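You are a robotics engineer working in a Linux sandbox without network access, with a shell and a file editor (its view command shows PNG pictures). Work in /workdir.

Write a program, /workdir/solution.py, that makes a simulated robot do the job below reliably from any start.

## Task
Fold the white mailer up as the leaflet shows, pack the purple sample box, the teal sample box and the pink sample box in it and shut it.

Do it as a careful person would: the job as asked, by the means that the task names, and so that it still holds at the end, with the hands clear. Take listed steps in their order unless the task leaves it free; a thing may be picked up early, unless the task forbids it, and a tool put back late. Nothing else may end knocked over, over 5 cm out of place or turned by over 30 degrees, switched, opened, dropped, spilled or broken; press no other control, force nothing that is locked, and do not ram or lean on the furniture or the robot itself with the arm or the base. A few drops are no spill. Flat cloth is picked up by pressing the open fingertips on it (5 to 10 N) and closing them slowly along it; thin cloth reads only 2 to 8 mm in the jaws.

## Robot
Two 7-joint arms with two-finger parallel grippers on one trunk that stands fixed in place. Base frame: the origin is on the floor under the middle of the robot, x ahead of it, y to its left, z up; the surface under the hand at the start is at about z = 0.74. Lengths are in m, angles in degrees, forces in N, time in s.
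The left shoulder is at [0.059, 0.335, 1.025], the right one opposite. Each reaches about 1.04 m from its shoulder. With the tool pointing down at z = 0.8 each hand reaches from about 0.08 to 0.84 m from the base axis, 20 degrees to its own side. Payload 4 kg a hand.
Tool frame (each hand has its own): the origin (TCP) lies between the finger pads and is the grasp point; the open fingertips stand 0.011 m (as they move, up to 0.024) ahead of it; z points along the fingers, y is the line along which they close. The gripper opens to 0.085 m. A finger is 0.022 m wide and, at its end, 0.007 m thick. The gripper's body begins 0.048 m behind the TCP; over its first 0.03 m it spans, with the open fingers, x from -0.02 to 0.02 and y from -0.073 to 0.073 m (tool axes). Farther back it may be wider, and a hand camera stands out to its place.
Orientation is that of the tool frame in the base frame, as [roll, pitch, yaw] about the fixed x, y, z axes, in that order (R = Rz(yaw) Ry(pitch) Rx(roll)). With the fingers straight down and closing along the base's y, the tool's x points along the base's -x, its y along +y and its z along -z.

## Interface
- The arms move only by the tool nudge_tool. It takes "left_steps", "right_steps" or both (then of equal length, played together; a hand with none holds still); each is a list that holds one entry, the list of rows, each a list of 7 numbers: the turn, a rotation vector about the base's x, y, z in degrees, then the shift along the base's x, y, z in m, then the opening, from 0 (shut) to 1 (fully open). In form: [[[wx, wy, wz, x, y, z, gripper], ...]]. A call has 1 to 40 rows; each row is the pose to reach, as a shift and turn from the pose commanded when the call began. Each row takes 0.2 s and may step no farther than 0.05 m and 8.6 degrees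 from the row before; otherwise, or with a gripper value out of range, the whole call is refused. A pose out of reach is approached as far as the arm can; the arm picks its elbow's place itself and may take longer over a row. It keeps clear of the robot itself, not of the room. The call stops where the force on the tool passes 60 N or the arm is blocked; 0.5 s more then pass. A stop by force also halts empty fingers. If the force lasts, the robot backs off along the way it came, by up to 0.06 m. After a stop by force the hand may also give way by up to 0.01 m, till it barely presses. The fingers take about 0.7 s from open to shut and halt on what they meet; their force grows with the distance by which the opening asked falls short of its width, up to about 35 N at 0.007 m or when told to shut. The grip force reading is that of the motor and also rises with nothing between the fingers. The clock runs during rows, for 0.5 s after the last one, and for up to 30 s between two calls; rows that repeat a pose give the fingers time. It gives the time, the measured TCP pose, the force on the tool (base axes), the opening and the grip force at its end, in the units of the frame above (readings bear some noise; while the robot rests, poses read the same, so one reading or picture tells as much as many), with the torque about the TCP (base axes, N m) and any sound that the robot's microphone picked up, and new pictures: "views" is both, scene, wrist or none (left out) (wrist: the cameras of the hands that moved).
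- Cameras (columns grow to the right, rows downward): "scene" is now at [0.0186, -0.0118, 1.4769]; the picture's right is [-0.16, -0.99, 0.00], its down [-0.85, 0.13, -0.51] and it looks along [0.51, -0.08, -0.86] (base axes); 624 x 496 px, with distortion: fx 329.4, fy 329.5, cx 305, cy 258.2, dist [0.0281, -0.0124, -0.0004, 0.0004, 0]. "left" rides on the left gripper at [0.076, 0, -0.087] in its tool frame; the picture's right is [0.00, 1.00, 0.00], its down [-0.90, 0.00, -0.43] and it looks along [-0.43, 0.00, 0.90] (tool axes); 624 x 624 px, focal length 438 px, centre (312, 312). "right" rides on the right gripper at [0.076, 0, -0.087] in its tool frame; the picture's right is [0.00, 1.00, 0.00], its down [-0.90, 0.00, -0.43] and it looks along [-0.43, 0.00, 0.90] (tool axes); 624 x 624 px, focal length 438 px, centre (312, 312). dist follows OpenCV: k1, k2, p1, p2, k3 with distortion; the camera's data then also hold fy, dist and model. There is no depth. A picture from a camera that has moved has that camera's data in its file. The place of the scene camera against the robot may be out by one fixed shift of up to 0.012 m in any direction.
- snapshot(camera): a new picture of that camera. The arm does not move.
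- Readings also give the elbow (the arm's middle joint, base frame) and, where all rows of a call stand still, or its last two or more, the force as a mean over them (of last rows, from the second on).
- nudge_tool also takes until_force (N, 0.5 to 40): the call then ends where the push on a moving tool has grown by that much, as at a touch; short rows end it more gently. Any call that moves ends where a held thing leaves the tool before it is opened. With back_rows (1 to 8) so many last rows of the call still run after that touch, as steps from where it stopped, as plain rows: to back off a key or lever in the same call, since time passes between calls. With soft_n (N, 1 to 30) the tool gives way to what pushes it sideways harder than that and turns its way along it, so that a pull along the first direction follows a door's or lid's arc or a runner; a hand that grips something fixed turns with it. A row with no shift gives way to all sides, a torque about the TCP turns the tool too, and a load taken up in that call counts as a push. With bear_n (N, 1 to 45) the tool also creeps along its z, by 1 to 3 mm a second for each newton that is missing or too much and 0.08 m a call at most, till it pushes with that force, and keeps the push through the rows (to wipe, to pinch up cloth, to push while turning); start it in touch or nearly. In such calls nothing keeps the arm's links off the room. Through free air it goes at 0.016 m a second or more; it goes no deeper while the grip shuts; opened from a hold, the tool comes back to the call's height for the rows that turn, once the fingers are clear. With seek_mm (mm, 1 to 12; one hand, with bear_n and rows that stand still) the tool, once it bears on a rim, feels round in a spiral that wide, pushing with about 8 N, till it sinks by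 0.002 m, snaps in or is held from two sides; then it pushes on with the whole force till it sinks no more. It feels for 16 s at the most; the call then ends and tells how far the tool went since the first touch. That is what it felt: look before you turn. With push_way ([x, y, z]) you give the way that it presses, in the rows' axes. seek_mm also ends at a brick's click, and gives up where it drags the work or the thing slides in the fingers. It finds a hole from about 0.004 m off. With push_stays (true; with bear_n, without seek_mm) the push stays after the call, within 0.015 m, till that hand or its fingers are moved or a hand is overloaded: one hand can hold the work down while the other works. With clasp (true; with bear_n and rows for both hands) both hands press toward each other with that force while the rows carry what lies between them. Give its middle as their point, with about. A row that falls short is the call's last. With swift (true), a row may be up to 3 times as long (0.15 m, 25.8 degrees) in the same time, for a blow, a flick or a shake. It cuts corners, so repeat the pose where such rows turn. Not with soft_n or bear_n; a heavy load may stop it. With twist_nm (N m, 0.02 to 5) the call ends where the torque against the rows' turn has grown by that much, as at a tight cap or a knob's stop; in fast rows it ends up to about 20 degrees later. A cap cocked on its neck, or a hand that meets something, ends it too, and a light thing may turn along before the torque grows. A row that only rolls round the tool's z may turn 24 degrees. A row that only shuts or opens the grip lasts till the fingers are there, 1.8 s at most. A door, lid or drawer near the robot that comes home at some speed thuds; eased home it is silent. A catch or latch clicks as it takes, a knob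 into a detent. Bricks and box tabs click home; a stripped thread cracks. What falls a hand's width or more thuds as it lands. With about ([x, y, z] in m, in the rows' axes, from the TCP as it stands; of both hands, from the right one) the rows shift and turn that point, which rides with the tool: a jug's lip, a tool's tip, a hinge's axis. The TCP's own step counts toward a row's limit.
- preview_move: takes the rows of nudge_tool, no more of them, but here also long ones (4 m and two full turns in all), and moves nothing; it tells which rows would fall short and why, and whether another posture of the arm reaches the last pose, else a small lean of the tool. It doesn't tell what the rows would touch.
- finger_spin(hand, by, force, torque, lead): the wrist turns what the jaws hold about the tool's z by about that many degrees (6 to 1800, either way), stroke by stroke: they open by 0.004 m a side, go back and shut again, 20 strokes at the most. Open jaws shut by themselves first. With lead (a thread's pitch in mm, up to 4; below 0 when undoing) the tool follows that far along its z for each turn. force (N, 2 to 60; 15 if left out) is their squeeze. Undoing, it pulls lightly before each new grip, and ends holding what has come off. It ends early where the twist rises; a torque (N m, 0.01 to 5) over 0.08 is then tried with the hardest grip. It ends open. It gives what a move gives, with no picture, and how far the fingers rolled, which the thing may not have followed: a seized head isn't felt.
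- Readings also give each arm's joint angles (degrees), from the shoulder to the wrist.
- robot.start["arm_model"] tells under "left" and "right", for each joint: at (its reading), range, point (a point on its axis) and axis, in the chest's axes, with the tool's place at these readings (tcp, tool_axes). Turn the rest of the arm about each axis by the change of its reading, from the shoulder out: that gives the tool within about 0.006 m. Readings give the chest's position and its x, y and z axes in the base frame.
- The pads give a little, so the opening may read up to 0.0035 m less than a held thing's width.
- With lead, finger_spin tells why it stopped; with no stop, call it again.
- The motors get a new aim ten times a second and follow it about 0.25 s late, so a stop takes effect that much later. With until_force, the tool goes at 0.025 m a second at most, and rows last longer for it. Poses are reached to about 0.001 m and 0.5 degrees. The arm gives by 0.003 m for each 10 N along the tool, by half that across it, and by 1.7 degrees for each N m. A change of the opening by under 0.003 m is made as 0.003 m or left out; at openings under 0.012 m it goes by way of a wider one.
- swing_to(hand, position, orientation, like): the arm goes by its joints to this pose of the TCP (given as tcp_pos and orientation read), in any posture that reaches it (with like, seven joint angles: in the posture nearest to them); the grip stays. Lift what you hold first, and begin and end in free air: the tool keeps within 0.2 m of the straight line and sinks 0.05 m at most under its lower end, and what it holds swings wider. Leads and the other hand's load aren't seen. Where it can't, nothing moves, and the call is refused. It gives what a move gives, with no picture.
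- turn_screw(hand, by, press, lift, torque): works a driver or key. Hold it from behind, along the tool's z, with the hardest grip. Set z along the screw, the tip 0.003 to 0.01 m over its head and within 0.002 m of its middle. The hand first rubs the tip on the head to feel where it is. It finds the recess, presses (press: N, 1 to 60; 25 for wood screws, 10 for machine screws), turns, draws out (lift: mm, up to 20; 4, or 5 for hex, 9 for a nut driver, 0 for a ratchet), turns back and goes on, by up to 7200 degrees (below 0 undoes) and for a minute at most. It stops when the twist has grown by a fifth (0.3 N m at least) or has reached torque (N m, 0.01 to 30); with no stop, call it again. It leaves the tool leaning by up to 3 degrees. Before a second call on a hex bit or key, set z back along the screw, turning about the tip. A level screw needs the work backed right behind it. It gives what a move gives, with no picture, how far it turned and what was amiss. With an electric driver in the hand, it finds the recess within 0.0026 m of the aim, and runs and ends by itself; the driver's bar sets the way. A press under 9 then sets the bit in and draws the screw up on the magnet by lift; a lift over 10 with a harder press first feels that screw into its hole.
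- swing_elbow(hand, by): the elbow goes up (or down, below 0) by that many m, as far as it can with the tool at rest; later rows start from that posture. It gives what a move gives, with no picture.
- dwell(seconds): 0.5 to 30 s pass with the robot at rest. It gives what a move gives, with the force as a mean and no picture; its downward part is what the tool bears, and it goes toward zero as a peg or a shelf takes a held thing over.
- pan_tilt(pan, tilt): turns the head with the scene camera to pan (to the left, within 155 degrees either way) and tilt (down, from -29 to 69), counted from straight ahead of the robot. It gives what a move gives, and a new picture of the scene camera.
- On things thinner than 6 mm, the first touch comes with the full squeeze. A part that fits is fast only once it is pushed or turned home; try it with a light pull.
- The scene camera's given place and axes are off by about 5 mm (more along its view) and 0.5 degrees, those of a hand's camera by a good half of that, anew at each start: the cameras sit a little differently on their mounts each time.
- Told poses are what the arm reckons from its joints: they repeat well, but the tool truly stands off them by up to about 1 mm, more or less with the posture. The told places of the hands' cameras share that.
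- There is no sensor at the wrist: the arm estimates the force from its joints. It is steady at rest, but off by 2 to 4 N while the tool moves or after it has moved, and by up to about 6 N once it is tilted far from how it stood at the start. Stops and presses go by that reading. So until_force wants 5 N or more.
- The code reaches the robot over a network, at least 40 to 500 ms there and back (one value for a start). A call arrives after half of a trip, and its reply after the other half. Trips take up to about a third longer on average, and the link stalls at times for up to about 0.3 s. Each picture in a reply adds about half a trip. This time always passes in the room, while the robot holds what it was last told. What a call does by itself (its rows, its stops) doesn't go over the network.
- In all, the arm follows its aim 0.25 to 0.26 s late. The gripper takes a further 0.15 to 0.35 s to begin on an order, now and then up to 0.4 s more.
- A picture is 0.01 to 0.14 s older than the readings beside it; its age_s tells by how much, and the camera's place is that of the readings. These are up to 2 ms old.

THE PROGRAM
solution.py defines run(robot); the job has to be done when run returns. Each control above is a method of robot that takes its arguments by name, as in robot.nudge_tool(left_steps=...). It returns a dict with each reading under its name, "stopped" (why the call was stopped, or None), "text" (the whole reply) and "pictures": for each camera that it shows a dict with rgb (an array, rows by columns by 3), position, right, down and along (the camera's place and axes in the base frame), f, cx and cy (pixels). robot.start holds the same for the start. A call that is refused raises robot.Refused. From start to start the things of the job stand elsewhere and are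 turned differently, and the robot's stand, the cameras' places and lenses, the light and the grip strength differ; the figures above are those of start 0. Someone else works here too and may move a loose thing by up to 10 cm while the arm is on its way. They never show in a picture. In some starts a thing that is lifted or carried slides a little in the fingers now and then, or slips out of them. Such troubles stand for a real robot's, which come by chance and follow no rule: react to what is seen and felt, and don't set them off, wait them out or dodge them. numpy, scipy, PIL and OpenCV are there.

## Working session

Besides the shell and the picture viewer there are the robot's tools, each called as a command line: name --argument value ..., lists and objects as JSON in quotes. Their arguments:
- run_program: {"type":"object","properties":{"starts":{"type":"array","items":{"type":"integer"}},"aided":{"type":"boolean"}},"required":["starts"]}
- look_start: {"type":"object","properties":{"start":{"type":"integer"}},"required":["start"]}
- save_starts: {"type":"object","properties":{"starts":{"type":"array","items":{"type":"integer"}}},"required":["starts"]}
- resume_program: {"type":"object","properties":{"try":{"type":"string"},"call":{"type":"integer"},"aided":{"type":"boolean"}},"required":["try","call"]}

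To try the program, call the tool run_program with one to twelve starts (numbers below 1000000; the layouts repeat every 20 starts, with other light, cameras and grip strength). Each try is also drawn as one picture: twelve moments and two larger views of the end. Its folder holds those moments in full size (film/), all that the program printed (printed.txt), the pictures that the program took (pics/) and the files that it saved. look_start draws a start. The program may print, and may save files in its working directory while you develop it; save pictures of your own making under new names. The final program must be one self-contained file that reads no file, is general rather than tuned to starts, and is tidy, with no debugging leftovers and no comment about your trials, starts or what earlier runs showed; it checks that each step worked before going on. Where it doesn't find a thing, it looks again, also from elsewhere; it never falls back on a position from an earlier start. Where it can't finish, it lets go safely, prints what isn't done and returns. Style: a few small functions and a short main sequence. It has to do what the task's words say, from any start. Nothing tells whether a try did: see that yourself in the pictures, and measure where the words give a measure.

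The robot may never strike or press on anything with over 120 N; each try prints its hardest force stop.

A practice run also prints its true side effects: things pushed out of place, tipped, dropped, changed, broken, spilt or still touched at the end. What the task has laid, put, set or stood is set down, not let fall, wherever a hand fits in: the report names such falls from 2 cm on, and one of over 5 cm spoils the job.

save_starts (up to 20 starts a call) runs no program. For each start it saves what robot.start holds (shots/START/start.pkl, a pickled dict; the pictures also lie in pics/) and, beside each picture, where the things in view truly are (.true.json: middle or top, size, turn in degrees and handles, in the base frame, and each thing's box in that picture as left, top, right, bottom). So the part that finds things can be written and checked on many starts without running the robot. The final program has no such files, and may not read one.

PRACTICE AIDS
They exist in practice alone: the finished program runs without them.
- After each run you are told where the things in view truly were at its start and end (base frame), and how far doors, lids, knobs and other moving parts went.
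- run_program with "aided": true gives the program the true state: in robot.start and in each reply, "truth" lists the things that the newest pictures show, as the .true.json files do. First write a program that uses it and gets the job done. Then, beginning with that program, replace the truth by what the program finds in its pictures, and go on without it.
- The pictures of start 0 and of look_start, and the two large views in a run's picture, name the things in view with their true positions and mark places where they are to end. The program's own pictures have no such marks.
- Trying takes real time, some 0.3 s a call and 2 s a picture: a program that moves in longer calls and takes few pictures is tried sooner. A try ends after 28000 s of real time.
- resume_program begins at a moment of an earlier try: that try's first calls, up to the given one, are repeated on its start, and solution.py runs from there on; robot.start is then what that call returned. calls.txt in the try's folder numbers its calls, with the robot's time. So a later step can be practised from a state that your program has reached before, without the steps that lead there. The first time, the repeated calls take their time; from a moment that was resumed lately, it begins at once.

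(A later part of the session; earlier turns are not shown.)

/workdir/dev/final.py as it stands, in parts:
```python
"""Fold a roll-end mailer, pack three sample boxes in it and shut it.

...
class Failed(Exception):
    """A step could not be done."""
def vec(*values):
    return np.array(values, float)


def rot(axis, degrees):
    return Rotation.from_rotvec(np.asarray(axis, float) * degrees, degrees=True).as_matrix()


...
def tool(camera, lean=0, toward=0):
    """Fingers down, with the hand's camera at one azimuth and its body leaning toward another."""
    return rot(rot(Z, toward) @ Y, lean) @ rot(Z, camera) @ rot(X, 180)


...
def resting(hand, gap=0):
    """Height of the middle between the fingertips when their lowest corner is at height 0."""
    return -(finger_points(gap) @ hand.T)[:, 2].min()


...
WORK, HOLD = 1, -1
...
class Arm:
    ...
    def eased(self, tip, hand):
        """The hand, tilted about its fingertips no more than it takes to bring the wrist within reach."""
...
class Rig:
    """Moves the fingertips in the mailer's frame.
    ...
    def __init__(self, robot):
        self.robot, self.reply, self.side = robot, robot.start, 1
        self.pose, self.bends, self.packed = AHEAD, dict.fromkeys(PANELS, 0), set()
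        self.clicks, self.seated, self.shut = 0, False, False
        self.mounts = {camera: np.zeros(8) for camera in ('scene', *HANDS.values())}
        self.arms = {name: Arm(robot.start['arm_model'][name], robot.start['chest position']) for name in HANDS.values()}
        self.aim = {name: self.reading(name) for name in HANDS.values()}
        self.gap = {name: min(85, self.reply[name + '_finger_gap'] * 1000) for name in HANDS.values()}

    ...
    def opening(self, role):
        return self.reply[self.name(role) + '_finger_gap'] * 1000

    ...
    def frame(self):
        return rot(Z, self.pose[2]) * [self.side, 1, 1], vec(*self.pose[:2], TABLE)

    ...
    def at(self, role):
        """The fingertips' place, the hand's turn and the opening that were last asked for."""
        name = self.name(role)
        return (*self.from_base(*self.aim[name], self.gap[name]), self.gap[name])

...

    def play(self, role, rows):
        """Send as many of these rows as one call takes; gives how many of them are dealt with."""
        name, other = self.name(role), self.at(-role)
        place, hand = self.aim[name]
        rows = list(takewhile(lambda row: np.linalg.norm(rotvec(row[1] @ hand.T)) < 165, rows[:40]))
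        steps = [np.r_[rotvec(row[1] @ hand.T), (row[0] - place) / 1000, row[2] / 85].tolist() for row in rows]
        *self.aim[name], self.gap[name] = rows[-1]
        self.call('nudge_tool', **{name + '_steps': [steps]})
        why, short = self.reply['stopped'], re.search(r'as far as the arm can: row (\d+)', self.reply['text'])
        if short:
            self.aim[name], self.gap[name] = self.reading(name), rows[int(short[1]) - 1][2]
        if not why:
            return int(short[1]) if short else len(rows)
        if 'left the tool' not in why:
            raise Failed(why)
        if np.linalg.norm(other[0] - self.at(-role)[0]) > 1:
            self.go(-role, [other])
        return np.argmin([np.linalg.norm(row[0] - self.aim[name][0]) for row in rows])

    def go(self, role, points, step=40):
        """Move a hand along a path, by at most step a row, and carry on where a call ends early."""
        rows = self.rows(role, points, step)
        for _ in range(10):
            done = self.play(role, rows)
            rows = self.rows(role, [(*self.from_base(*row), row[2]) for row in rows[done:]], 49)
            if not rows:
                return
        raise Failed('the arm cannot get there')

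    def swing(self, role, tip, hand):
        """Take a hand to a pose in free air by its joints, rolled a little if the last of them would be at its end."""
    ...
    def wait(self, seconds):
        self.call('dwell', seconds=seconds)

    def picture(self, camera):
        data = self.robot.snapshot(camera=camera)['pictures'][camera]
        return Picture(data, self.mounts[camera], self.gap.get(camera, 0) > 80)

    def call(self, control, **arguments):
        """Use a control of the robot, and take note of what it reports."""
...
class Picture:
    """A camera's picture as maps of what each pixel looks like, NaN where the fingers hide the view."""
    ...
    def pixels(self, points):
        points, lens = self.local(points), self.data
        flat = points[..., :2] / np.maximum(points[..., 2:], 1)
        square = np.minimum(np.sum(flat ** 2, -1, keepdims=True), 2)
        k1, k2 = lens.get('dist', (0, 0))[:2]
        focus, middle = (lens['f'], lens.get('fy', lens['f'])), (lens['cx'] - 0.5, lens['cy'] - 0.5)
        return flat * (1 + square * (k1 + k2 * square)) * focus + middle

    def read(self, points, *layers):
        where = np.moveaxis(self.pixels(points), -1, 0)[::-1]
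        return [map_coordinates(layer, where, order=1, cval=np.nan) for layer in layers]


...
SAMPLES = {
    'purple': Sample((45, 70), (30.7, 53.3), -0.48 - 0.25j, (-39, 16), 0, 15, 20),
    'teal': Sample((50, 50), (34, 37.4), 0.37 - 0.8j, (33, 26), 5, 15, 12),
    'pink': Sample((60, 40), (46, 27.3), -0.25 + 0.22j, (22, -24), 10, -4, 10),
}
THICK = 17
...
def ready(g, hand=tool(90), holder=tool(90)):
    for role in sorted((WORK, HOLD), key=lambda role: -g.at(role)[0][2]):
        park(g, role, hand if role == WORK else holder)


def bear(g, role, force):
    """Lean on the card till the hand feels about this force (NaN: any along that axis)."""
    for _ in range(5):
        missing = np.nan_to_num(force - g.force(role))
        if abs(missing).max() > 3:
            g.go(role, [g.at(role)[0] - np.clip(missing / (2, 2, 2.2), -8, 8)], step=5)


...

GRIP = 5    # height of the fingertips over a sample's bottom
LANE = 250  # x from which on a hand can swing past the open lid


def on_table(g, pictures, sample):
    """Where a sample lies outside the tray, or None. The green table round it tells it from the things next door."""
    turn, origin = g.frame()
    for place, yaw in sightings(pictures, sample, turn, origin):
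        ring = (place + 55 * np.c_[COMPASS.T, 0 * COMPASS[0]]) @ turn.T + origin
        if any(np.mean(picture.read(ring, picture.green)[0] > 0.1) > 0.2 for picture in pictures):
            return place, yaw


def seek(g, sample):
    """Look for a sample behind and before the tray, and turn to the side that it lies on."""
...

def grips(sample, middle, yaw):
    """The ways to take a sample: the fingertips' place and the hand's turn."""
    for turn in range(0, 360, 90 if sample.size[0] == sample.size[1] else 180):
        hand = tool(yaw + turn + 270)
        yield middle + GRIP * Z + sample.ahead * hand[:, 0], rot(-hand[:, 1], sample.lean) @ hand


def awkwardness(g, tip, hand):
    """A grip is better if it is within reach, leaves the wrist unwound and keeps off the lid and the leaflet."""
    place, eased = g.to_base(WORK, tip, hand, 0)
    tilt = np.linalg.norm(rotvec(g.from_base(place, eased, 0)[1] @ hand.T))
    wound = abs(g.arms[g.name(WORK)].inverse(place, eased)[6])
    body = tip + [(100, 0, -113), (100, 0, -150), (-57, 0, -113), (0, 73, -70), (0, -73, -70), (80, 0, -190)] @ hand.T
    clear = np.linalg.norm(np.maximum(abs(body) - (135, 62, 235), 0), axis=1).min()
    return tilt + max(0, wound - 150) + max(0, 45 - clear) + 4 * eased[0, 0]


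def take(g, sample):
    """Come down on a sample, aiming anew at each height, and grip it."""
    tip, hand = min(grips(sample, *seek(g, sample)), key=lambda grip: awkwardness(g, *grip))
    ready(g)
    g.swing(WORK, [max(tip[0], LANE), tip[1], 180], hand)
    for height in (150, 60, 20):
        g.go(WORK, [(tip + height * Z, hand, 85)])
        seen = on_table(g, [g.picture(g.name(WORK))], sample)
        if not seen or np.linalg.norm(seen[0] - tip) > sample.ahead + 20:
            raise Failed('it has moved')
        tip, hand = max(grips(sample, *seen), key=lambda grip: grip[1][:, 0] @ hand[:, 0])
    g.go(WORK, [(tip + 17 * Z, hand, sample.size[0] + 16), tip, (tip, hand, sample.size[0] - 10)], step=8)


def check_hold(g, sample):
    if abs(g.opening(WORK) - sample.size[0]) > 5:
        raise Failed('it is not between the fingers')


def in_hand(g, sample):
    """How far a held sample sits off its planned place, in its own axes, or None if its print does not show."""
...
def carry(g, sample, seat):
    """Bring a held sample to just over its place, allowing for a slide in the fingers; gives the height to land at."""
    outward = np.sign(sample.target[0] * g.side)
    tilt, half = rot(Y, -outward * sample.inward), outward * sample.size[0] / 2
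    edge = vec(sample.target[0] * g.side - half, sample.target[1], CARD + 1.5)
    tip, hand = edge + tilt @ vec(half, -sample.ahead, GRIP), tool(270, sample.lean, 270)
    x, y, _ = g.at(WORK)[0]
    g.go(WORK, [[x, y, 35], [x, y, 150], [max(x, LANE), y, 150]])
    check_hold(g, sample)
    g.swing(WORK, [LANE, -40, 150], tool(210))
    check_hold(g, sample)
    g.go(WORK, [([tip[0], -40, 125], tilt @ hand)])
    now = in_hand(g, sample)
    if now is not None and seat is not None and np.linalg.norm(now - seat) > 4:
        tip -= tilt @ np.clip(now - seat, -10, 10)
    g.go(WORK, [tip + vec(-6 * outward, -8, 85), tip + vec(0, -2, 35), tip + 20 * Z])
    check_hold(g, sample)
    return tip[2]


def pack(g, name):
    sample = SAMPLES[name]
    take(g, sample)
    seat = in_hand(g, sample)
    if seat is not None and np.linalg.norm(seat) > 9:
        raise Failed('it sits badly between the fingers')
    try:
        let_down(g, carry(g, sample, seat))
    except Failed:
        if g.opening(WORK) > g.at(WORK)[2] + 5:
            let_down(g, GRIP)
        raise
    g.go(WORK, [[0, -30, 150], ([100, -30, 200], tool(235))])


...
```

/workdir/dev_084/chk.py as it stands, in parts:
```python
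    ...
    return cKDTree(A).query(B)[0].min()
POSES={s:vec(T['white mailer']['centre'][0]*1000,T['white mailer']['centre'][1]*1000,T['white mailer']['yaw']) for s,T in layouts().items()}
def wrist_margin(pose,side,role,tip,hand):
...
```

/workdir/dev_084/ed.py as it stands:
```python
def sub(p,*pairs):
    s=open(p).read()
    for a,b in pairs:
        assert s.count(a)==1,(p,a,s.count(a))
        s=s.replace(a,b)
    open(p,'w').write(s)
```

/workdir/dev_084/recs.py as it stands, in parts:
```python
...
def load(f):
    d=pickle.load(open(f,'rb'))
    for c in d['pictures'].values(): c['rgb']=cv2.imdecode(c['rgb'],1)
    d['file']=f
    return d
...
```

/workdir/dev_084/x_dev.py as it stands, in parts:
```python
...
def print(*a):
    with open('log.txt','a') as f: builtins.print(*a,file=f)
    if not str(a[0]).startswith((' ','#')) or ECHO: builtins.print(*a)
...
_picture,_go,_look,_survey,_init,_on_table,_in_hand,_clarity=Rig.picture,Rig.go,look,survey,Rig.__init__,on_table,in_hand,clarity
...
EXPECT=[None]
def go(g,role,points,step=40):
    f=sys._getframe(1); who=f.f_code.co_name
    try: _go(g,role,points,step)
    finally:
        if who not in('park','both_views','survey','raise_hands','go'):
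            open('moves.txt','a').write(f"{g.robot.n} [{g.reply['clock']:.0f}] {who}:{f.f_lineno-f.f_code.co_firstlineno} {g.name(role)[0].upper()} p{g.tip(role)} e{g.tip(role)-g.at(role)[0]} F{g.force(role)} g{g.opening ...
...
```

```bash
cd /workdir && ls shots/1 shots/1/pics; dev/py <<'EOF'
import json,glob,pickle,numpy as np,cv2
from final import *
import warnings; warnings.simplefilter('ignore')
np.set_printoptions(precision=0,suppress=True)
tiles=[]
for s in range(20):
    T={}
    for f in glob.glob(f'shots/{s}/**/*.true.json',recursive=True):
        d=json.load(open(f)); d=d if isinstance(d,list) else d.get('things',d)
        for t in d: T[t['name']]=t
    m=T['white mailer']; o=np.array(m['centre'])*1000; o[2]=740; R=rot(Z,m['yaw'])
    print(s,o[:2],round(m['yaw']),*[f"{n[:2]}{(R.T@(np.array(T[n+' sample box']['centre'])*1000-o))[:2]}" for n in SAMPLES if n+' sample box' in T])
    st=pickle.load(open(f'shots/{s}/start.pkl','rb')); p=Picture(st['pictures']['scene'],np.zeros(8))
    ys,xs=np.mgrid[400:-250:-2,-400:400:2]
    pts=np.stack([xs,ys,0*xs],-1)@R.T+o
    px=p.pixels(pts).astype(np.float32)
    im=cv2.remap(np.ascontiguousarray(st['pictures']['scene']['rgb']),px[...,0],px[...,1],cv2.INTER_LINEAR)
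    for x,c in ((250,(255,0,0)),(170,(0,0,255))):
        for sg in(1,-1): cv2.line(im,((sg*x+400)//2,(400-200)//2),((sg*x+400)//2,(400+40)//2),c,1)
    cv2.putText(im,str(s),(5,20),0,0.7,(255,255,0),2)
    tiles.append(im)
cv2.imwrite('/tmp/lay.png',np.vstack([np.hstack(tiles[i*5:i*5+5]) for i in range(4)])[...,::-1])
EOF
```

```text
shots/1:
pics
start.pkl

shots/1/pics:
000_left.json
000_left.png
000_left.true.json
000_right.json
000_right.png
000_right.true.json
000_scene.json
000_scene.png
000_scene.true.json
0 [348.  -3.] -114 pu[-295.   97.] te[-210.  168.] pi[185. 209.]
1 [356. -96.] -65 pu[-249.  148.] te[-186.  305.] pi[197. 158.]
2 [563.   8.] -74 pu[-152.  287.] te[-212.  201.] pi[287.  17.]
3 [409. -47.] -96 pu[-289.  -56.] te[-207.  157.] pi[197. 130.]
4 [350. -37.] -66 pu[-212.  214.] te[-166.  326.] pi[268. 151.]
5 [415. -44.] -98 pu[-267.   74.] te[-145.  282.] pi[187. 105.]
6 [336. -92.] -73 pu[-232.  250.] te[-82. 355.] pi[195. 161.]
7 [333.  95.] -98 pu[-189.  174.] te[-340.  144.] pi[214. 134.]
8 [331. -73.] -77 pu[-233.  136.] te[-147.  293.] pi[167. 265.]
9 [320.  41.] -96 pu[-247.  154.] te[-306.  250.] pi[225. 136.]
10 [385. -58.] -66 pu[-259.  166.] te[-86. 338.] pi[264. 107.]
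11 [ 472. -162.] -71 pu[-285.  199.] te[-141.  322.] pi[199. 209.]
12 [410. 168.] -69 pu[-216.  158.] te[-173.  284.] pi[254. 138.]
13 [433.  80.] -118 pu[-286.  -17.] te[-228.  148.] pi[131. 327.]
14 [486.  56.] -102 pu[-225.  146.] te[-149.  264.] pi[229. 130.]
15 [419. 101.] -80 pu[-341.  157.] te[-255.  181.] pi[203. 153.]
16 [325.  30.] -89 pu[-272.   71.] te[-203.  172.] pi[179. 194.]
17 [375.  71.] -85 pu[-263.  129.] te[-235.  215.] pi[169. 215.]
18 [312.  56.] -94 pu[-219.  152.] te[-265.  286.] pi[186. 241.]
19 [503.  64.] -90 pu[-282.   74.] te[-294.  200.] pi[195. 235.]
```

View /tmp/lay.png

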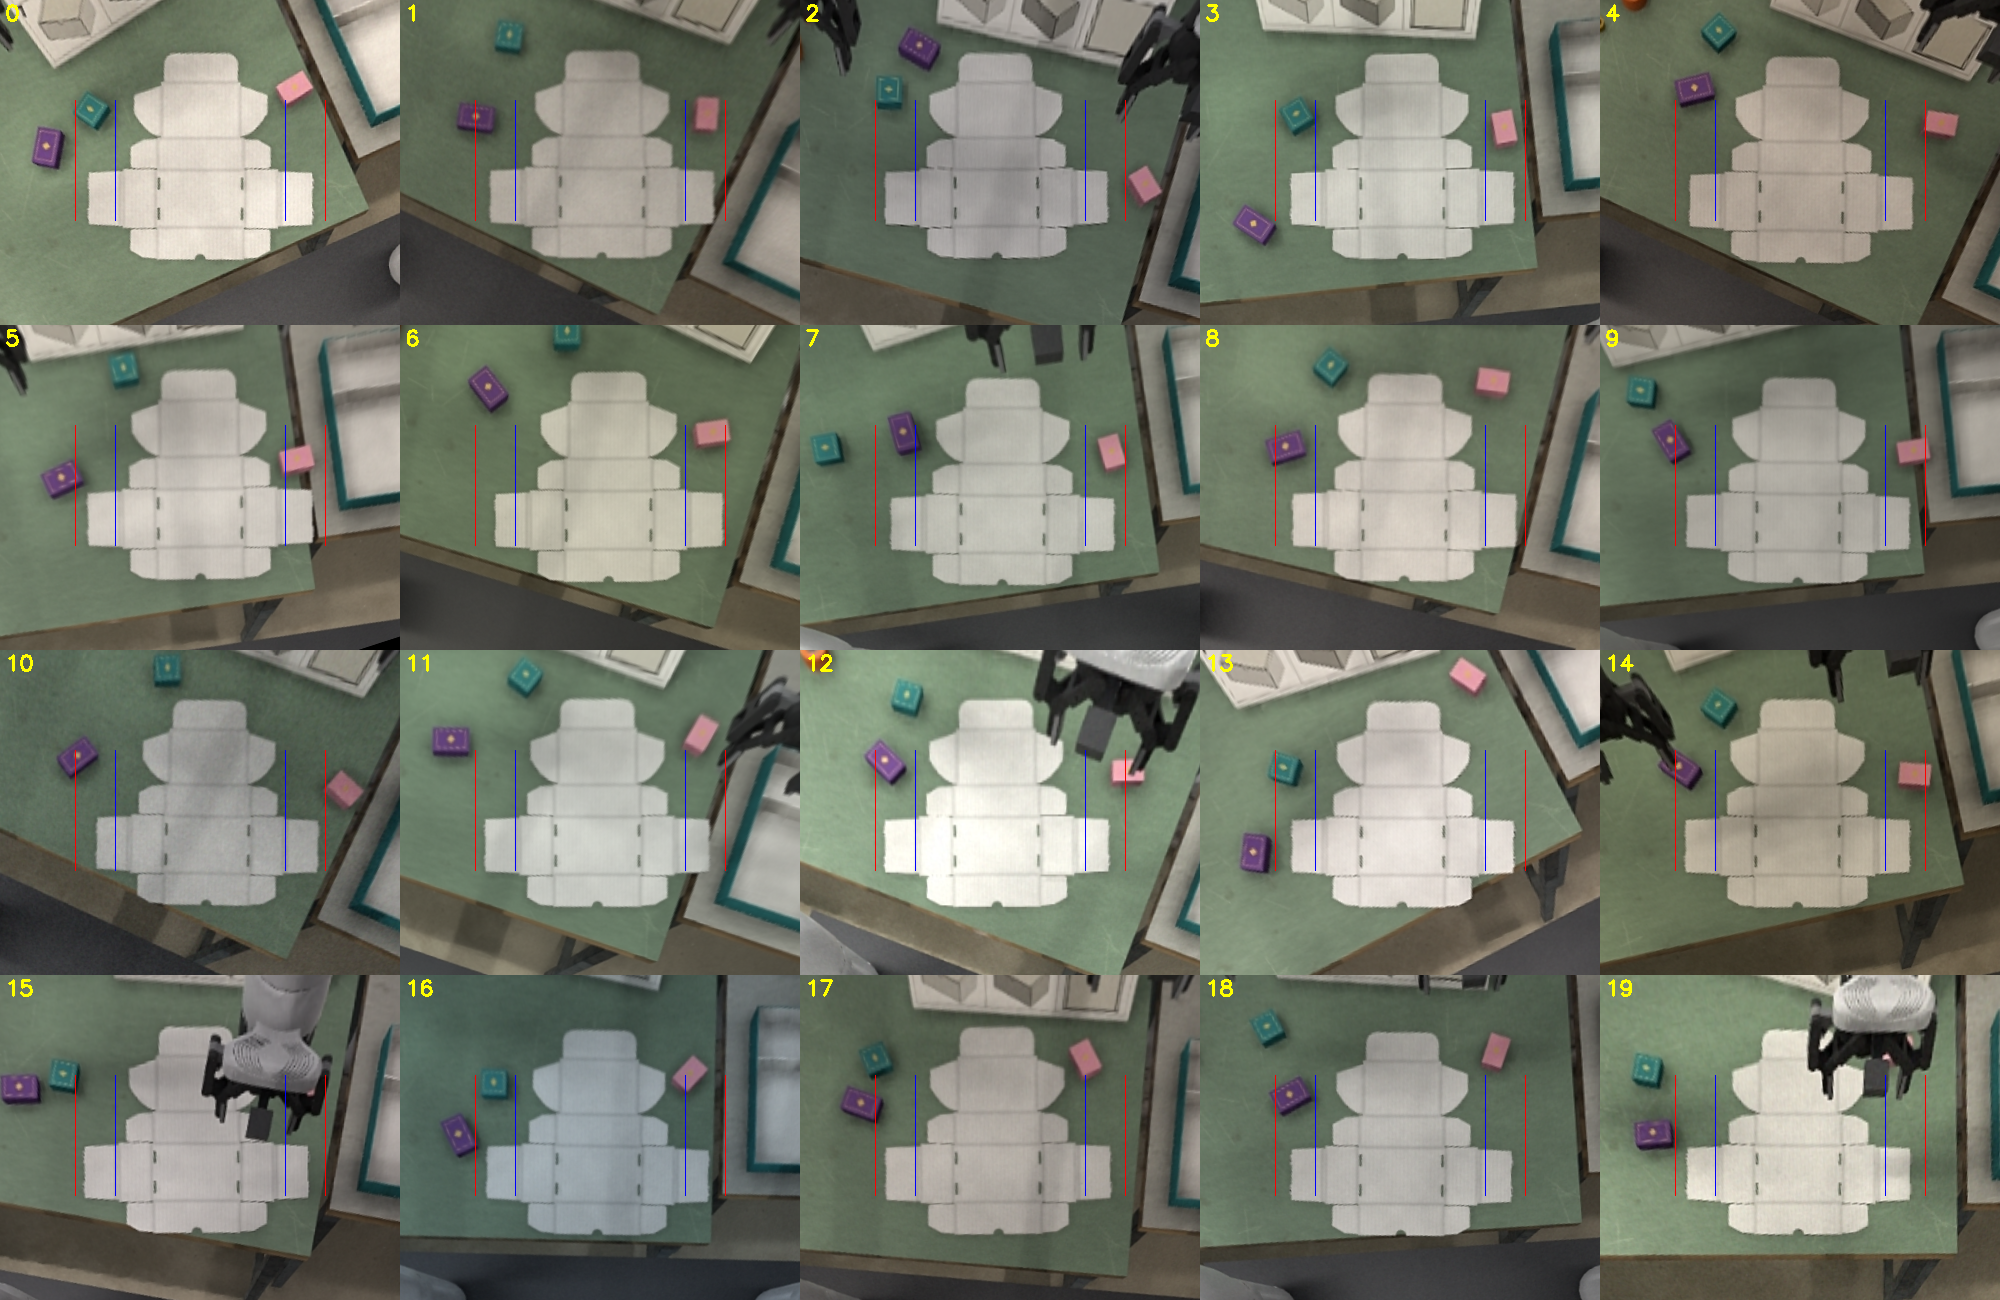

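```bash
cd /workdir && cp -r dev dev_086 && cp solution.py solution_086.py && sed -n 144,160p dev/c_steps.py && python3 - <<'EOF'
exec(open('dev/ed.py').read())
sub('dev/b_rig.py',
("self.clicks, self.seated, self.shut = 0, False, False","self.clicks, self.seated, self.missed, self.shut = 0, False, None, False"),
("def play(self, role, rows):","def play(self, role, rows, **stops):"),
("self.call('nudge_tool', **{name + '_steps': [steps]})","self.call('nudge_tool', **{name + '_steps': [steps]}, **stops)"),
("def go(self, role, points, step=40):","def go(self, role, points, step=40, **stops):"),
("done = self.play(role, rows)","done = self.play(role, rows, **stops)"))
sub('dev/x_dev.py',
("def go(g,role,points,step=40):","def go(g,role,points,step=40,**k):"),
("_go(g,role,points,step)","_go(g,role,points,step,**k)"))
sub('dev/d_close.py',
("LANE = 250  # x from which on a hand can swing past the open lid\n",
'''LANE = 180  # x at which a sample passes the open lid, over the patch of table that the flat blank has left free
WIDE = 250  # x from which on a hand can swing about at any height


def wall_gap(point):
    return np.linalg.norm(np.maximum(abs(point[:2]) - (88, 56), 0))


def lid_gap(point):
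    """How far a point is from the open lid and its wings, seen from above."""
    return np.hypot(max(0, abs(point[0]) - 131), point[1] - 56)
'''),
("        if any(np.mean(picture.read(ring","        if wall_gap(place) and any(np.mean(picture.read(ring"),
('''def grips(sample, middle, yaw):''',
'''def draw_out(g, middle):
    """Slide a sample with the fingertips to the free ground beside the tray."""
    x, y, _ = middle
    away = np.degrees(np.arctan2(y - 56, x / 2))
    hand = tool(away, 20, away)
    top = vec(x, y, THICK + resting(hand))
    ready(g)
    g.swing(WORK, [max(x, WIDE), y, 200], hand)
    g.go(WORK, [top - 170 * hand[:, 2], top - 8 * hand[:, 2]])
    g.go(WORK, [top - 2 * Z], step=4)
    bear(g, WORK, vec(np.nan, np.nan, 7))
    z = g.at(WORK)[0][2]
    g.go(WORK, [[max(x, 135), y, z], [195, -10 if y < 56 else 125, z]], step=10)
    g.go(WORK, [g.at(WORK)[0] - 150 * hand[:, 2]])


def grips(sample, middle, yaw):'''),
('''    body = tip + [(100, 0, -113), (100, 0, -150), (-57, 0, -113), (0, 73, -70), (0, -73, -70), (80, 0, -190)] @ hand.T
    clear = np.linalg.norm(np.maximum(abs(body) - (135, 62, 235), 0), axis=1).min()
    return tilt + max(0, wound - 150) + max(0, 45 - clear) + 4 * eased[0, 0]
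''','''    camera = tip + hand @ (76, 0, -113)
    return tilt + max(0, wound - 150) + 2 * max(0, 70 - lid_gap(camera)) + 4 * eased[0, 0]
'''),
('''def take(g, sample):
    """Come down on a sample, aiming anew at each height, and grip it."""
    tip, hand = min(grips(sample, *seek(g, sample)), key=lambda grip: awkwardness(g, *grip))
    ready(g)
    g.swing(WORK, [max(tip[0], LANE), tip[1], 180], hand)
    for height in (150, 60, 20):
        g.go(WORK, [(tip + height * Z, hand, 85)])
''','''def take(g, sample, middle, yaw):
    """Come down on a sample, aiming anew at each height and feeling for things in the way, and grip it."""
    tip, hand = min(grips(sample, middle, yaw), key=lambda grip: awkwardness(g, *grip))
    ready(g)
    g.swing(WORK, [max(tip[0], WIDE), tip[1], 180], hand)
    for height, stops in ((150, {}), (60, {}), (20, FEEL)):
        g.go(WORK, [(tip + height * Z, hand, 85)], **stops)
'''),
('''    g.go(WORK, [(tip + 17 * Z, hand, sample.size[0] + 16), tip, (tip, hand, sample.size[0] - 10)], step=8)
''','''    g.go(WORK, [(tip + 17 * Z, hand, sample.size[0] + 16), tip], step=8, **FEEL)
    g.go(WORK, [(tip, hand, sample.size[0] - 10)])
    g.wait(0.5)
    check_hold(g, sample)
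'''),
("GRIP = 5    #","FEEL = {'until_force': 15}\nGRIP = 5    #"),
('''    g.go(WORK, [[x, y, 35], [x, y, 150], [max(x, LANE), y, 150]])
    check_hold(g, sample)
    g.swing(WORK, [LANE, -40, 150], tool(210))
''','''    g.go(WORK, [[x, y, 35], [x, y, 190], [LANE, np.clip(y, -40, 120), 190]])
    check_hold(g, sample)
    g.swing(WORK, [LANE, -40, 190], tool(210))
'''),
('''    sample = SAMPLES[name]
    take(g, sample)
    seat = in_hand(g, sample)
    if seat is not None and np.linalg.norm(seat) > 9:
        raise Failed('it sits badly between the fingers')
    try:
''','''    """Put a sample in the tray; where it is hemmed in or a grip on it has just failed, first slide it clear."""
    sample, missed, g.missed = SAMPLES[name], g.missed, None
    middle, yaw = seek(g, sample)
    if wall_gap(middle) < 80 or lid_gap(middle) < 60 or missed is not None and np.linalg.norm(middle - missed) < 25:
        return draw_out(g, middle)
    try:
        take(g, sample, middle, yaw)
        seat = in_hand(g, sample)
        if seat is not None and np.linalg.norm(seat) > 9:
            raise Failed('it sits badly between the fingers')
    except Failed:
        g.missed, (tip, hand, _) = middle, g.at(WORK)
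        g.go(WORK, [(tip, hand, min(85, max(g.opening(WORK), sample.size[0]) + 8))] * 4 + [tip + 80 * Z])
        raise
    try:
'''))
EOF
dev/mk final && cp dev_086/final.py dev/final_old.py && dev/py <<'EOF'
import json,glob,pickle,numpy as np,types
import final as N, final_old as O
np.set_printoptions(precision=0,suppress=True)
for s in range(20):
    T={}
    for f in glob.glob(f'shots/{s}/**/*.true.json',recursive=True):
        d=json.load(open(f)); d=d if isinstance(d,list) else d.get('things',d)
        for t in d: T[t['name']]=t
    m=T['white mailer']; st=pickle.load(open(f'shots/{s}/start.pkl','rb'))
    g=N.Rig(types.SimpleNamespace(start=st)); g.pose=N.vec(m['centre'][0]*1000,m['centre'][1]*1000,m['yaw'])
    out=[]
    for n,S in N.SAMPLES.items():
        t=T[n+' sample box']; g.side=1 if n=='pink' else -1
        R,o=g.frame(); p=R.T@(np.array(t['centre'])*1000-o); p[2]=0
        best=[]
        for off in (0,90):
            yaw=(t['yaw']-m['yaw']+off)*g.side
            G=list(N.grips(S,p,yaw)); a=[O.awkwardness(g,*x) for x in G]; b=[N.awkwardness(g,*x) for x in G]
            if np.argmin(a)!=np.argmin(b): best.append(f'DIFF off{off} {np.array(a)} {np.array(b)}')
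        out.append(f"{n[:2]} w{N.wall_gap(p):.0f} l{N.lid_gap(p):.0f} {' '.join(best)}")
    print(s,' | '.join(out))
EOF
```

```text
def room(g):
    """How far ahead of the robot the fingers have to come down to get at the front edge."""
    turn, origin = g.frame()
    return (origin + turn @ (30, -137, 0))[0]


def make_room(g):
    """Slide the blank away from the robot, whose own base is in the way of the fingers."""
    shift = (200 - room(g)) * X
    ready(g)
    pin(g, 0, 30, tool(90), 85, (0, 0, 12))
    g.go(HOLD, [g.at(HOLD)[0] + shift @ g.frame()[0]], step=5)
    g.pose = g.pose + shift


0 pu w211 l169  | te w166 l137  | pi w181 l162 
1 pu w185 l149  | te w268 l255  | pi w150 l122 
2 pu w240 l232  | te w191 l166  | pi w199 l161 
3 pu w201 l194  | te w156 l126  | pi w132 l100 DIFF off0 [-0.  0.] [21.  0.]
4 pu w201 l178  | te w281 l272  | pi w203 l167 
5 pu w180 l137  | te w233 l226  | pi w111 l75 DIFF off0 [20. 17.] [-3.  4.]
6 pu w241 l219  | te w299 l299  | pi w150 l123 
7 pu w156 l132  | te w267 l227  | pi w149 l114 DIFF off0 [1. 0.] [ 1. 25.]
8 pu w166 l130  | te w244 l237  | pi w224 l212 
9 pu w187 l152 DIFF off90 [ 4. -1.] [4. 8.] | te w292 l261  | pi w159 l124 
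10 pu w203 l169  | te w282 l282  | pi w183 l143 
11 pu w243 l210  | te w272 l267  | pi w189 l167 
12 pu w163 l132  | te w243 l232  | pi w185 l148 
13 pu w198 l172 DIFF off0 [ 2. 26.] [ 2. -2.] | te w168 l134 DIFF off0 [-3.  3.  3.  3.] [12.  3.  3.  3.] DIFF off90 [ 3. -3.  3.  3.] [ 3. 12.  3.  3.] | pi w274 l271 
14 pu w164 l131  | te w217 l209  | pi w159 l123 
15 pu w272 l233  | te w209 l176  | pi w150 l121 
16 pu w184 l142  | te w163 l136  | pi w165 l146 
17 pu w190 l151  | te w217 l190  | pi w179 l164 
18 pu w163 l130  | te w290 l266  | pi w209 l192 
19 pu w195 l152  | te w251 l217  | pi w209 l190 
```

```bash
cd /workdir && python3 - <<'EOF'
exec(open('dev/ed.py').read())
sub('dev/d_close.py',
("2 * max(0, 70 - lid_gap(camera))","2 * max(0, 70 - min(lid_gap(camera), wall_gap(camera)))"))
EOF
cat dev/state.py; dev/mk; cat dev/dg
```

```text
STATE=""
#!/usr/bin/env python3
# digest of runs: retries, slides, warnings
import sys,re,glob,numpy as np
for pat in sys.argv[1:]:
  for r in sorted(glob.glob('/workdir/runs/'+pat+'*')):
    last=None; prev=None; o=[]; qmin=1
    for l in open(r+'/log.txt'):
        if l.startswith('##'):
            tag,n=l.split()[1:3]; m=re.search(r'\[([^\]]*)\]',l); p=np.array(m.group(1).split(),float)
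            q=re.search(r' q([-\d./]*)',l).group(1); rest=l[m.end():].split('|')[0].strip()
            d=np.linalg.norm(p[:2]-last[:2]) if last is not None else 0; t=abs(p[2]-last[2]) if last is not None else 0
            if tag!='survey' and q: qmin=min(qmin,float(q.split('/')[-1]))
            if prev and prev[0]==tag: o.append(f'RETRY {tag}@{prev[1]} (was {prev[2]})')
            if d>7 or t>4: o.append(f'slide {tag}@{n} {d:.0f}mm {t:.0f}d')
            if tag!='survey' and '/' in q: o.append(f'look {tag}@{n} q{q}')
            last=p; prev=(tag,n,rest)
        elif l.startswith('   !'):
            if 'LEFT; RESET' in l and l.count('|')==0: continue
            if 'click' in l and 'heard' in l and '|' not in l: o.append('click@'+l.split()[1]); continue
            o.append(re.sub(r'\(1 is at the shoulder\)|nudge_tool|out of reach, : |row \d+ \(row \d+: ','',l.strip())[:110])
        elif not l.startswith(' '): o.append(l.strip()[:90])
    print(r[14:],f'qmin{qmin:.2f}','; '.join(o))
```

run_program --starts '[421,48,32]'

```text
start 421: the program ran to its end; ended at 1595 s after 598 calls; force stops 0; side effects: none; picture: runs/087_start421/film.png
truly, at the start (base frame, m): white mailer middle [0.356, -0.096, 0.741], turned -65.0 degrees; purple sample box middle [0.385, 0.192, 0.748], turned 107.0 degrees; white mailer inside top [0.359, -0.094, 0.743], turned -65.0 degrees; teal sample box middle [0.554, 0.202, 0.748], turned -73.0 degrees; pink sample box middle [0.583, -0.208, 0.748], turned 21.0 degrees; white mailer right inner wall middle [0.437, -0.267, 0.741], turned to 0.0 degrees (shut 90.0, open 0.0); white mailer right wall top middle [0.422, -0.236, 0.741], turned to 0.0 degrees (shut 90.0, open 0.0); white mailer right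 outer wall middle [0.407, -0.205, 0.741], turned to -0.0 degrees (shut 90.0, open 0.0); white mailer right back ear middle [0.481, -0.158, 0.741], turned to 0.0 degrees (shut 90.0, open 0.0); white mailer right front ear middle [0.325, -0.233, 0.741], turned to -0.0 degrees (shut 90.0, open 0.0); white mailer right lid wing middle [0.557, -0.112, 0.741], turned to 0.0 degrees (shut 90.0, open 0.0); white mailer left lid wing middle [0.471, 0.069, 0.741], turned to 0.0 degrees (shut 90.0, open 0.0); white mailer back wall middle [0.435, -0.058, 0.741], turned to -0.0 degrees (shut 90.0, open 0.0); teal box middle [0.49, -0.47, 0.758], turned -90.0 degrees; white mailer left back ear middle [0.387, 0.04, 0.741], turned to 0.0 degrees (shut 90.0, open 0.0); white mailer front wall middle [0.277, -0.134, 0.741], turned to 0.0 degrees (shut 90.0, open 0.0)
truly, at the end (base frame, m): white mailer right wall top middle [0.392, -0.175, 0.804], turned to 93.5 degrees (shut 90.0, open 0.0); white mailer left wall top middle [0.33, -0.017, 0.804], turned to 92.3 degrees (shut 90.0, open 0.0); white mailer right lid wing middle [0.389, -0.164, 0.779], turned to 98.0 degrees (shut 90.0, open 0.0); white mailer left lid wing middle [0.335, -0.027, 0.779], turned to 97.8 degrees (shut 90.0, open 0.0); white mailer right outer wall middle [0.393, -0.179, 0.773], turned to 89.6 degrees (shut 90.0, open 0.0); white mailer left outer wall middle [0.329, -0.014, 0.773], turned to 89.6 degrees (shut 90.0, open 0.0); white mailer right inner wall middle [0.39, -0.172, 0.773], turned to 85.9 degrees (shut 90.0, open 0.0); white mailer left inner wall middle [0.331, -0.02, 0.773], turned to 87.1 degrees (shut 90.0, open 0.0); white mailer lid middle [0.361, -0.096, 0.802], turned to 91.5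 degrees (shut 90.0, open 0.0); white mailer front wall middle [0.308, -0.117, 0.773], turned to 89.6 degrees (shut 90.0, open 0.0); white mailer tuck flap middle [0.311, -0.116, 0.772], turned to 88.1 degrees (shut 90.0, open 0.0); white mailer back wall middle [0.413, -0.076, 0.773], turned to 90.9 degrees (shut 90.0, open 0.0); teal box middle [0.49, -0.47, 0.758], turned -90.0 degrees
truly, parts that move: white mailer right inner wall turns from 90 (shut) to 0 (open) degrees: 0 at the start, 0 to 99.2 on the way, 85.9 at the end; white mailer right wall top turns from 90 (shut) to 0 (open) degrees: 0 at the start, -0.6 to 98.7 on the way, 93.5 at the end; white mailer right outer wall turns from 90 (shut) to 0 (open) degrees: -0 at the start, -0.1 to 90.4 on the way, 89.6 at the end; white mailer right back ear turns from 90 (shut) to 0 (open) degrees: 0 at the start, -2 to 142 on the way, 89.5 at the end; white mailer right front ear turns from 90 (shut) to 0 (open) degrees: -0 at the start, -30.6 to 152.4 on the way, 89.5 at the end; white mailer right lid wing turns from 90 (shut) to 0 (open) degrees: 0 at the start, -1.4 to 170.2 on the way, 98 at the end; white mailer left lid wing turns from 90 (shut) to 0 (open) degrees: 0 at the start, 0 to 168.4 on the way, 97.8 at the end; white mailer back wall turns from 90 (shut) to 0 (open) degrees: -0 at the start, -0.1 to 92.4 on the way, 90.9 at the end
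The mailer is folded, packed and shut.

start 48: the program ran to its end; ended at 1463 s after 589 calls; force stops 0; side effects: none; picture: runs/087_start48/film.png
truly, at the start (base frame, m): white mailer middle [0.331, -0.073, 0.741], turned -77.0 degrees; purple sample box middle [0.411, 0.185, 0.748], turned 121.0 degrees; white mailer inside top [0.335, -0.072, 0.743], turned -77.0 degrees; teal sample box middle [0.583, 0.136, 0.748], turned -116.0 degrees; pink sample box middle [0.627, -0.176, 0.748], turned -85.0 degrees; white mailer right lid wing middle [0.524, -0.131, 0.741], turned to 0.0 degrees (shut 90.0, open 0.0); white mailer right back ear middle [0.44, -0.161, 0.741], turned to 0.0 degrees (shut 90.0, open 0.0); white mailer right wall top middle [0.366, -0.224, 0.741], turned to 0.0 degrees (shut 90.0, open 0.0); white mailer lid middle [0.501, -0.034, 0.741], turned to -0.0 degrees (shut 90.0, open 0.0); white mailer right outer wall middle [0.358, -0.19, 0.741], turned to -0.0 degrees (shut 90.0, open 0.0); white mailer right inner wall middle [0.374, -0.258, 0.741], turned to 0.0 degrees (shut 90.0, open 0.0); white mailer back wall middle [0.417, -0.053, 0.741], turned to -0.0 degrees (shut 90.0, open 0.0); white mailer tuck flap middle [0.581, -0.015, 0.741], turned to -0.0 degrees (shut 90.0, open 0.0); white mailer left lid wing middle [0.478, 0.064, 0.741], turned to 0.0 degrees (shut 90.0, open 0.0); white mailer left back ear middle [0.39, 0.053, 0.741], turned to 0.0 degrees (shut 90.0, open 0.0); white mailer left inner wall middle [0.288, 0.111, 0.741], turned to 0.0 degrees (shut 90.0, open 0.0)
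truly, at the end (base frame, m): white mailer middle [0.335, -0.074, 0.741], turned -81.0 degrees; white mailer right wall top middle [0.349, -0.159, 0.804], turned to 92.9 degrees (shut 90.0, open 0.0); white mailer left wall top middle [0.322, 0.01, 0.804], turned to 92.5 degrees (shut 90.0, open 0.0); white mailer right lid wing middle [0.348, -0.147, 0.779], turned to 98.0 degrees (shut 90.0, open 0.0); white mailer left lid wing middle [0.325, -0.001, 0.779], turned to 96.5 degrees (shut 90.0, open 0.0); white mailer right outer wall middle [0.349, -0.162, 0.773], turned to 89.6 degrees (shut 90.0, open 0.0); white mailer left outer wall middle [0.322, 0.013, 0.773], turned to 89.6 degrees (shut 90.0, open 0.0); white mailer right inner wall middle [0.348, -0.155, 0.773], turned to 86.5 degrees (shut 90.0, open 0.0); white mailer left inner wall middle [0.323, 0.006, 0.773], turned to 86.8 degrees (shut 90.0, open 0.0); white mailer lid middle [0.336, -0.074, 0.802], turned to 91.5 degrees (shut 90.0, open 0.0); white mailer front wall middle [0.279, -0.083, 0.773], turned to 89.6 degrees (shut 90.0, open 0.0); white mailer tuck flap middle [0.282, -0.083, 0.772], turned to 88.1 degrees (shut 90.0, open 0.0); white mailer back wall middle [0.391, -0.066, 0.773], turned to 90.6 degrees (shut 90.0, open 0.0); teal box middle [0.49, -0.47, 0.758], turned -90.0 degrees
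truly, parts that move: white mailer right lid wing turns from 90 (shut) to 0 (open) degrees: 0 at the start, -1.4 to 170.6 on the way, 98 at the end; white mailer right back ear turns from 90 (shut) to 0 (open) degrees: 0 at the start, -2 to 139.8 on the way, 89.5 at the end; white mailer right wall top turns from 90 (shut) to 0 (open) degrees: 0 at the start, -0.5 to 98.4 on the way, 92.9 at the end; white mailer lid turns from 90 (shut) to 0 (open) degrees: -0 at the start, -5.7 to 91.5 on the way, 91.5 at the end; white mailer right outer wall turns from 90 (shut) to 0 (open) degrees: -0 at the start, -0.1 to 90.5 on the way, 89.6 at the end; white mailer right inner wall turns from 90 (shut) to 0 (open) degrees: 0 at the start, 0 to 105.4 on the way, 86.5 at the end; white mailer back wall turns from 90 (shut) to 0 (open) degrees: -0 at the start, -0 to 92.4 on the way, 90.6 at the end; white mailer tuck flap turns from 90 (shut) to 0 (open) degrees: -0 at the start, -1.8 to 107.2 on the way, 88.1 at the end
The mailer is folded, packed and shut.

start 32: the program ran to its end; ended at 1546 s after 614 calls; force stops 0; side effects: none; picture: runs/087_start32/film.png
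truly, at the start (base frame, m): white mailer middle [0.41, 0.168, 0.741], turned -69.0 degrees; purple sample box middle [0.48, 0.426, 0.748], turned 67.0 degrees; white mailer inside top [0.414, 0.17, 0.743], turned -69.0 degrees; teal sample box middle [0.612, 0.432, 0.748], turned -86.0 degrees; pink sample box middle [0.63, -0.02, 0.748], turned -67.0 degrees; white mailer right front ear middle [0.37, 0.034, 0.741], turned to -0.0 degrees (shut 90.0, open 0.0); white mailer right wall top middle [0.467, 0.024, 0.741], turned to 0.0 degrees (shut 90.0, open 0.0); white mailer right inner wall middle [0.479, -0.008, 0.741], turned to 0.0 degrees (shut 90.0, open 0.0); white mailer right outer wall middle [0.454, 0.056, 0.741], turned to -0.0 degrees (shut 90.0, open 0.0); roller bush middle [0.55, 0.67, 0.745], turned -90.0 degrees; pinch roller middle [0.63, 0.63, 0.751], turned -90.0 degrees; white mailer left lid wing middle [0.537, 0.325, 0.741], turned to 0.0 degrees (shut 90.0, open 0.0); white mailer front wall middle [0.329, 0.136, 0.741], turned to 0.0 degrees (shut 90.0, open 0.0); white mailer left back ear middle [0.451, 0.302, 0.741], turned to 0.0 degrees (shut 90.0, open 0.0); white mailer left inner wall middle [0.342, 0.344, 0.741], turned to 0.0 degrees (shut 90.0, open 0.0); white mailer right back ear middle [0.531, 0.097, 0.741], turned to 0.0 degrees (shut 90.0, open 0.0)
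truly, at the end (base frame, m): white mailer left wall top middle [0.387, 0.247, 0.804], turned to 92.7 degrees (shut 90.0, open 0.0); white mailer right wall top middle [0.446, 0.087, 0.804], turned to 92.1 degrees (shut 90.0, open 0.0); white mailer left lid wing middle [0.393, 0.236, 0.78], turned to 99.4 degrees (shut 90.0, open 0.0); white mailer right lid wing middle [0.444, 0.097, 0.78], turned to 96.2 degrees (shut 90.0, open 0.0); white mailer left outer wall middle [0.386, 0.25, 0.773], turned to 89.6 degrees (shut 90.0, open 0.0); white mailer right outer wall middle [0.447, 0.084, 0.773], turned to 89.6 degrees (shut 90.0, open 0.0); white mailer left inner wall middle [0.388, 0.243, 0.773], turned to 86.6 degrees (shut 90.0, open 0.0); white mailer right inner wall middle [0.445, 0.09, 0.773], turned to 87.3 degrees (shut 90.0, open 0.0); white mailer lid middle [0.418, 0.167, 0.803], turned to 91.5 degrees (shut 90.0, open 0.0); white mailer tuck flap middle [0.366, 0.148, 0.773], turned to 88.0 degrees (shut 90.0, open 0.0); white mailer front wall middle [0.363, 0.147, 0.773], turned to 89.6 degrees (shut 90.0, open 0.0); white mailer back wall middle [0.469, 0.186, 0.773], turned to 90.3 degrees (shut 90.0, open 0.0)
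truly, parts that move: white mailer right front ear turns from 90 (shut) to 0 (open) degrees: -0 at the start, -25.4 to 153 on the way, 89.5 at the end; white mailer right wall top turns from 90 (shut) to 0 (open) degrees: 0 at the start, -0.6 to 95.4 on the way, 92.1 at the end; white mailer right inner wall turns from 90 (shut) to 0 (open) degrees: 0 at the start, 0 to 109.8 on the way, 87.3 at the end; white mailer right outer wall turns from 90 (shut) to 0 (open) degrees: -0 at the start, -0 to 90.5 on the way, 89.6 at the end; white mailer left lid wing turns from 90 (shut) to 0 (open) degrees: 0 at the start, 0 to 170.5 on the way, 99.4 at the end; white mailer front wall turns from 90 (shut) to 0 (open) degrees: 0 at the start, 0 to 147.4 on the way, 89.6 at the end; white mailer left back ear turns from 90 (shut) to 0 (open) degrees: 0 at the start, -1.3 to 142.4 on the way, 89.5 at the end; white mailer left inner wall turns from 90 (shut) to 0 (open) degrees: 0 at the start, 0 to 106.9 on the way, 86.6 at the end
The mailer is folded, packed and shut.
```

```bash
cd /workdir && dev/dg 087; grep -E " (take|carry|let_down|pack):" runs/087_start421/moves.txt | cut -c1-150 | tail -34; grep "^pack\|^roll\|^seat" runs/087_start*/states.txt | cut -d' ' -f1,2
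```

```text
087_start32 qmin0.72 ! 11  right hand the arm would meet the other arm; short by 0.007 m and 0.0 degrees); RETRY raise_side1@252 (was RO=37 RT=-4 RI=37); click@297; click@361; The mailer is folded, packed and shut.
087_start421 qmin0.73 click@279; click@342; slide fold_wing-1@509 8mm 0d; The mailer is folded, packed and shut.
087_start48 qmin0.73 click@273; click@332; The mailer is folded, packed and shut.
415 [1155] take:6 L p[206.4 288.8 154.4] e[ 0.1 -0.1 -0.6] F[-1.4 -0.  -0.9] g85 j3 -23 j7 118
417 [1157] take:6 L p[208.5 289.6  64.5] e[ 0.9  0.2 -0.5] F[-1.1  0.4 -0.6] g85 j3 -16 j7 108
419 [1160] take:6 L p[208.7 289.7  24.7] e[ 0.7  0.4 -0.3] F[ 0.   0.  -0.7] g85 j3 -12 j7 104
421 [1162] take:11 L p[208.1 289.8   4. ] e[ 0.2  0.4 -1. ] F[-1.1  0.5 -0.7] g66 j3 -10 j7 102
422 [1163] take:12 L p[207.8 290.3   5. ] e[-0.1  0.9  0. ] F[-1.7  0.4 -1.9] g49 j3 -11 j7 102
425 [1168] carry:7 L p[180.7 119.8 189.4] e[ 0.7 -0.2 -0.6] F[-0.7  1.5 -1.9] g48 j3 -30 j7 99
427 [1174] carry:11 L p[-31.6 -39.9 124.2] e[-0.2  0.1 -0.8] F[ 0.2 -0.9 -1.7] g48 j3 -27 j7 55
429 [1176] carry:15 L p[-31.6  21.   34.4] e[-0.2  0.  -0.2] F[-0.5 -0.7 -0.1] g48 j3 -20 j7 52
430 [1177] let_down:5 L p[-31.6  21.1  30. ] e[-0.2  0.1 -0.6] F[-0.7 -0.2 -1.3] g48 j3 -20 j7 51
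431 [1178] let_down:5 L p[-31.5  20.9  26.5] e[-0.1 -0.1 -0.1] F[-2.  -0.6 -1.2] g48 j3 -19 j7 51
432 [1179] let_down:5 L p[-31.5  20.6  22.1] e[-0.  -0.4 -0.5] F[-1.8 -0.5 -0.9] g48 j3 -19 j7 50
433 [1180] let_down:5 L p[-31.8  21.2  18.1] e[-0.3  0.2 -0.5] F[-1.8  0.  -0.1] g48 j3 -18 j7 50
434 [1181] let_down:5 L p[-31.6  20.9  14.8] e[-0.2 -0.1  0.2] F[-1.4 -1.1 -1.2] g48 j3 -18 j7 49
435 [1182] let_down:7 L p[-32.6  21.1  14.5] e[-0.2  0.1 -0.1] F[-1.2 -0.9 -0.8] g55 j3 -18 j7 49
436 [1184] let_down:8 L p[-27.   15.8  33.5] e[ 0.4 -0.   0. ] F[-0.8  0.  -2.1] g55 j3 -20 j7 50
437 [1186] let_down:9 L p[-15.5  -0.2  90.5] e[-0.2 -0.4  0.3] F[-0.3  0.2 -2.8] g55 j3 -24 j7 54
438 [1188] pack:21 L p[ 99.2 -30.4 200.6] e[-0.8 -0.4  0.6] F[-1.7 -0.2 -1.5] g55 j3 -32 j7 55
460 [1243] take:6 R p[176.9 171.6 154.3] e[ 0.2 -0.2 -0.7] F[-1.1 -2.5 -0.5] g85 j3 -26 j7 87
462 [1244] take:6 R p[177.2 172.5  64.7] e[ 0.4  0.4 -0.3] F[-0.9 -3.8 -0.2] g85 j3 -24 j7 86
464 [1247] take:6 R p[177.5 171.9  24.2] e[ 0.4 -0.1 -0.8] F[-1.3 -2.9 -0.3] g85 j3 -23 j7 85
466 [1249] take:11 R p[177.9 172.7   4.9] e[ 0.9  0.3 -0.1] F[-0.7 -1.8  0.7] g76 j3 -22 j7 85
467 [1250] take:12 R p[177.3 173.4   5.2] e[0.3 1.  0.2] F[-0.9 -2.  -0.2] g59 j3 -22 j7 85
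470 [1254] carry:7 R p[180.6 119.9 190.4] e[ 0.6 -0.1  0.4] F[-1.3 -2.   1.9] g59 j3 -27 j7 90
472 [1260] carry:11 R p[ 21.4 -40.4 125.7] e[ 0.7 -0.4  0.7] F[-1.1 -2.5 -0.2] g59 j3 -39 j7 131
474 [1262] carry:15 R p[ 21.3 -35.1  35.1] e[ 0.6 -1.1  0.5] F[-0.2 -3.3 -1.3] g59 j3 -30 j7 122
475 [1263] let_down:5 R p[ 21.4 -34.3  30.7] e[ 0.7 -0.3  0.1] F[-0.7 -2.7 -1.7] g59 j3 -30 j7 121
476 [1264] let_down:5 R p[ 21.4 -34.2  27.6] e[ 0.7 -0.2  1. ] F[-0.5 -2.5 -1.8] g59 j3 -30 j7 121
477 [1264] let_down:5 R p[ 21.3 -34.1  23.4] e[ 0.6 -0.1  0.8] F[-0.7 -2.2 -1.3] g59 j3 -29 j7 120
478 [1265] let_down:5 R p[ 21.3 -34.1  18.8] e[ 0.6 -0.1  0.2] F[-1.3 -1.6 -1.4] g59 j3 -29 j7 120
479 [1266] let_down:5 R p[ 21.3 -33.9  15.1] e[0.6 0.1 0.5] F[-1.4 -0.9 -1.5] g59 j3 -28 j7 119
480 [1268] let_down:7 R p[ 22.  -34.   15.2] e[0.3 0.  0.5] F[-1.7 -1.8 -1.3] g66 j3 -28 j7 119
481 [1269] let_down:8 R p[ 17.4 -32.4  34.9] e[0.1 0.2 0.6] F[-1.6 -1.3 -1.3] g66 j3 -30 j7 121
482 [1270] let_down:9 R p[  7.  -28.9  93.9] e[ 0.2 -0.5  0.6] F[-1.5 -3.7 -1.4] g66 j3 -36 j7 126
483 [1273] pack:21 R p[ 99.2 -30.7 200.1] e[-0.8 -0.7  0.1] F[-1.1 -2.7 -0.8] g66 j3 -35 j7 134
runs/087_start32/states.txt:roll_side1 312
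runs/087_start32/states.txt:roll_side-1 375
runs/087_start32/states.txt:pack_purple-1 420
runs/087_start32/states.txt:pack_teal-1 465
runs/087_start32/states.txt:pack_pink1 510
runs/087_start421/states.txt:roll_side1 295
runs/087_start421/states.txt:roll_side-1 356
runs/087_start421/states.txt:pack_purple-1 401
runs/087_start421/states.txt:pack_teal-1 446
runs/087_start421/states.txt:pack_pink1 491
runs/087_start48/states.txt:roll_side1 288
runs/087_start48/states.txt:roll_side-1 346
runs/087_start48/states.txt:pack_purple-1 391
runs/087_start48/states.txt:pack_teal-1 436
runs/087_start48/states.txt:pack_pink1 481
```

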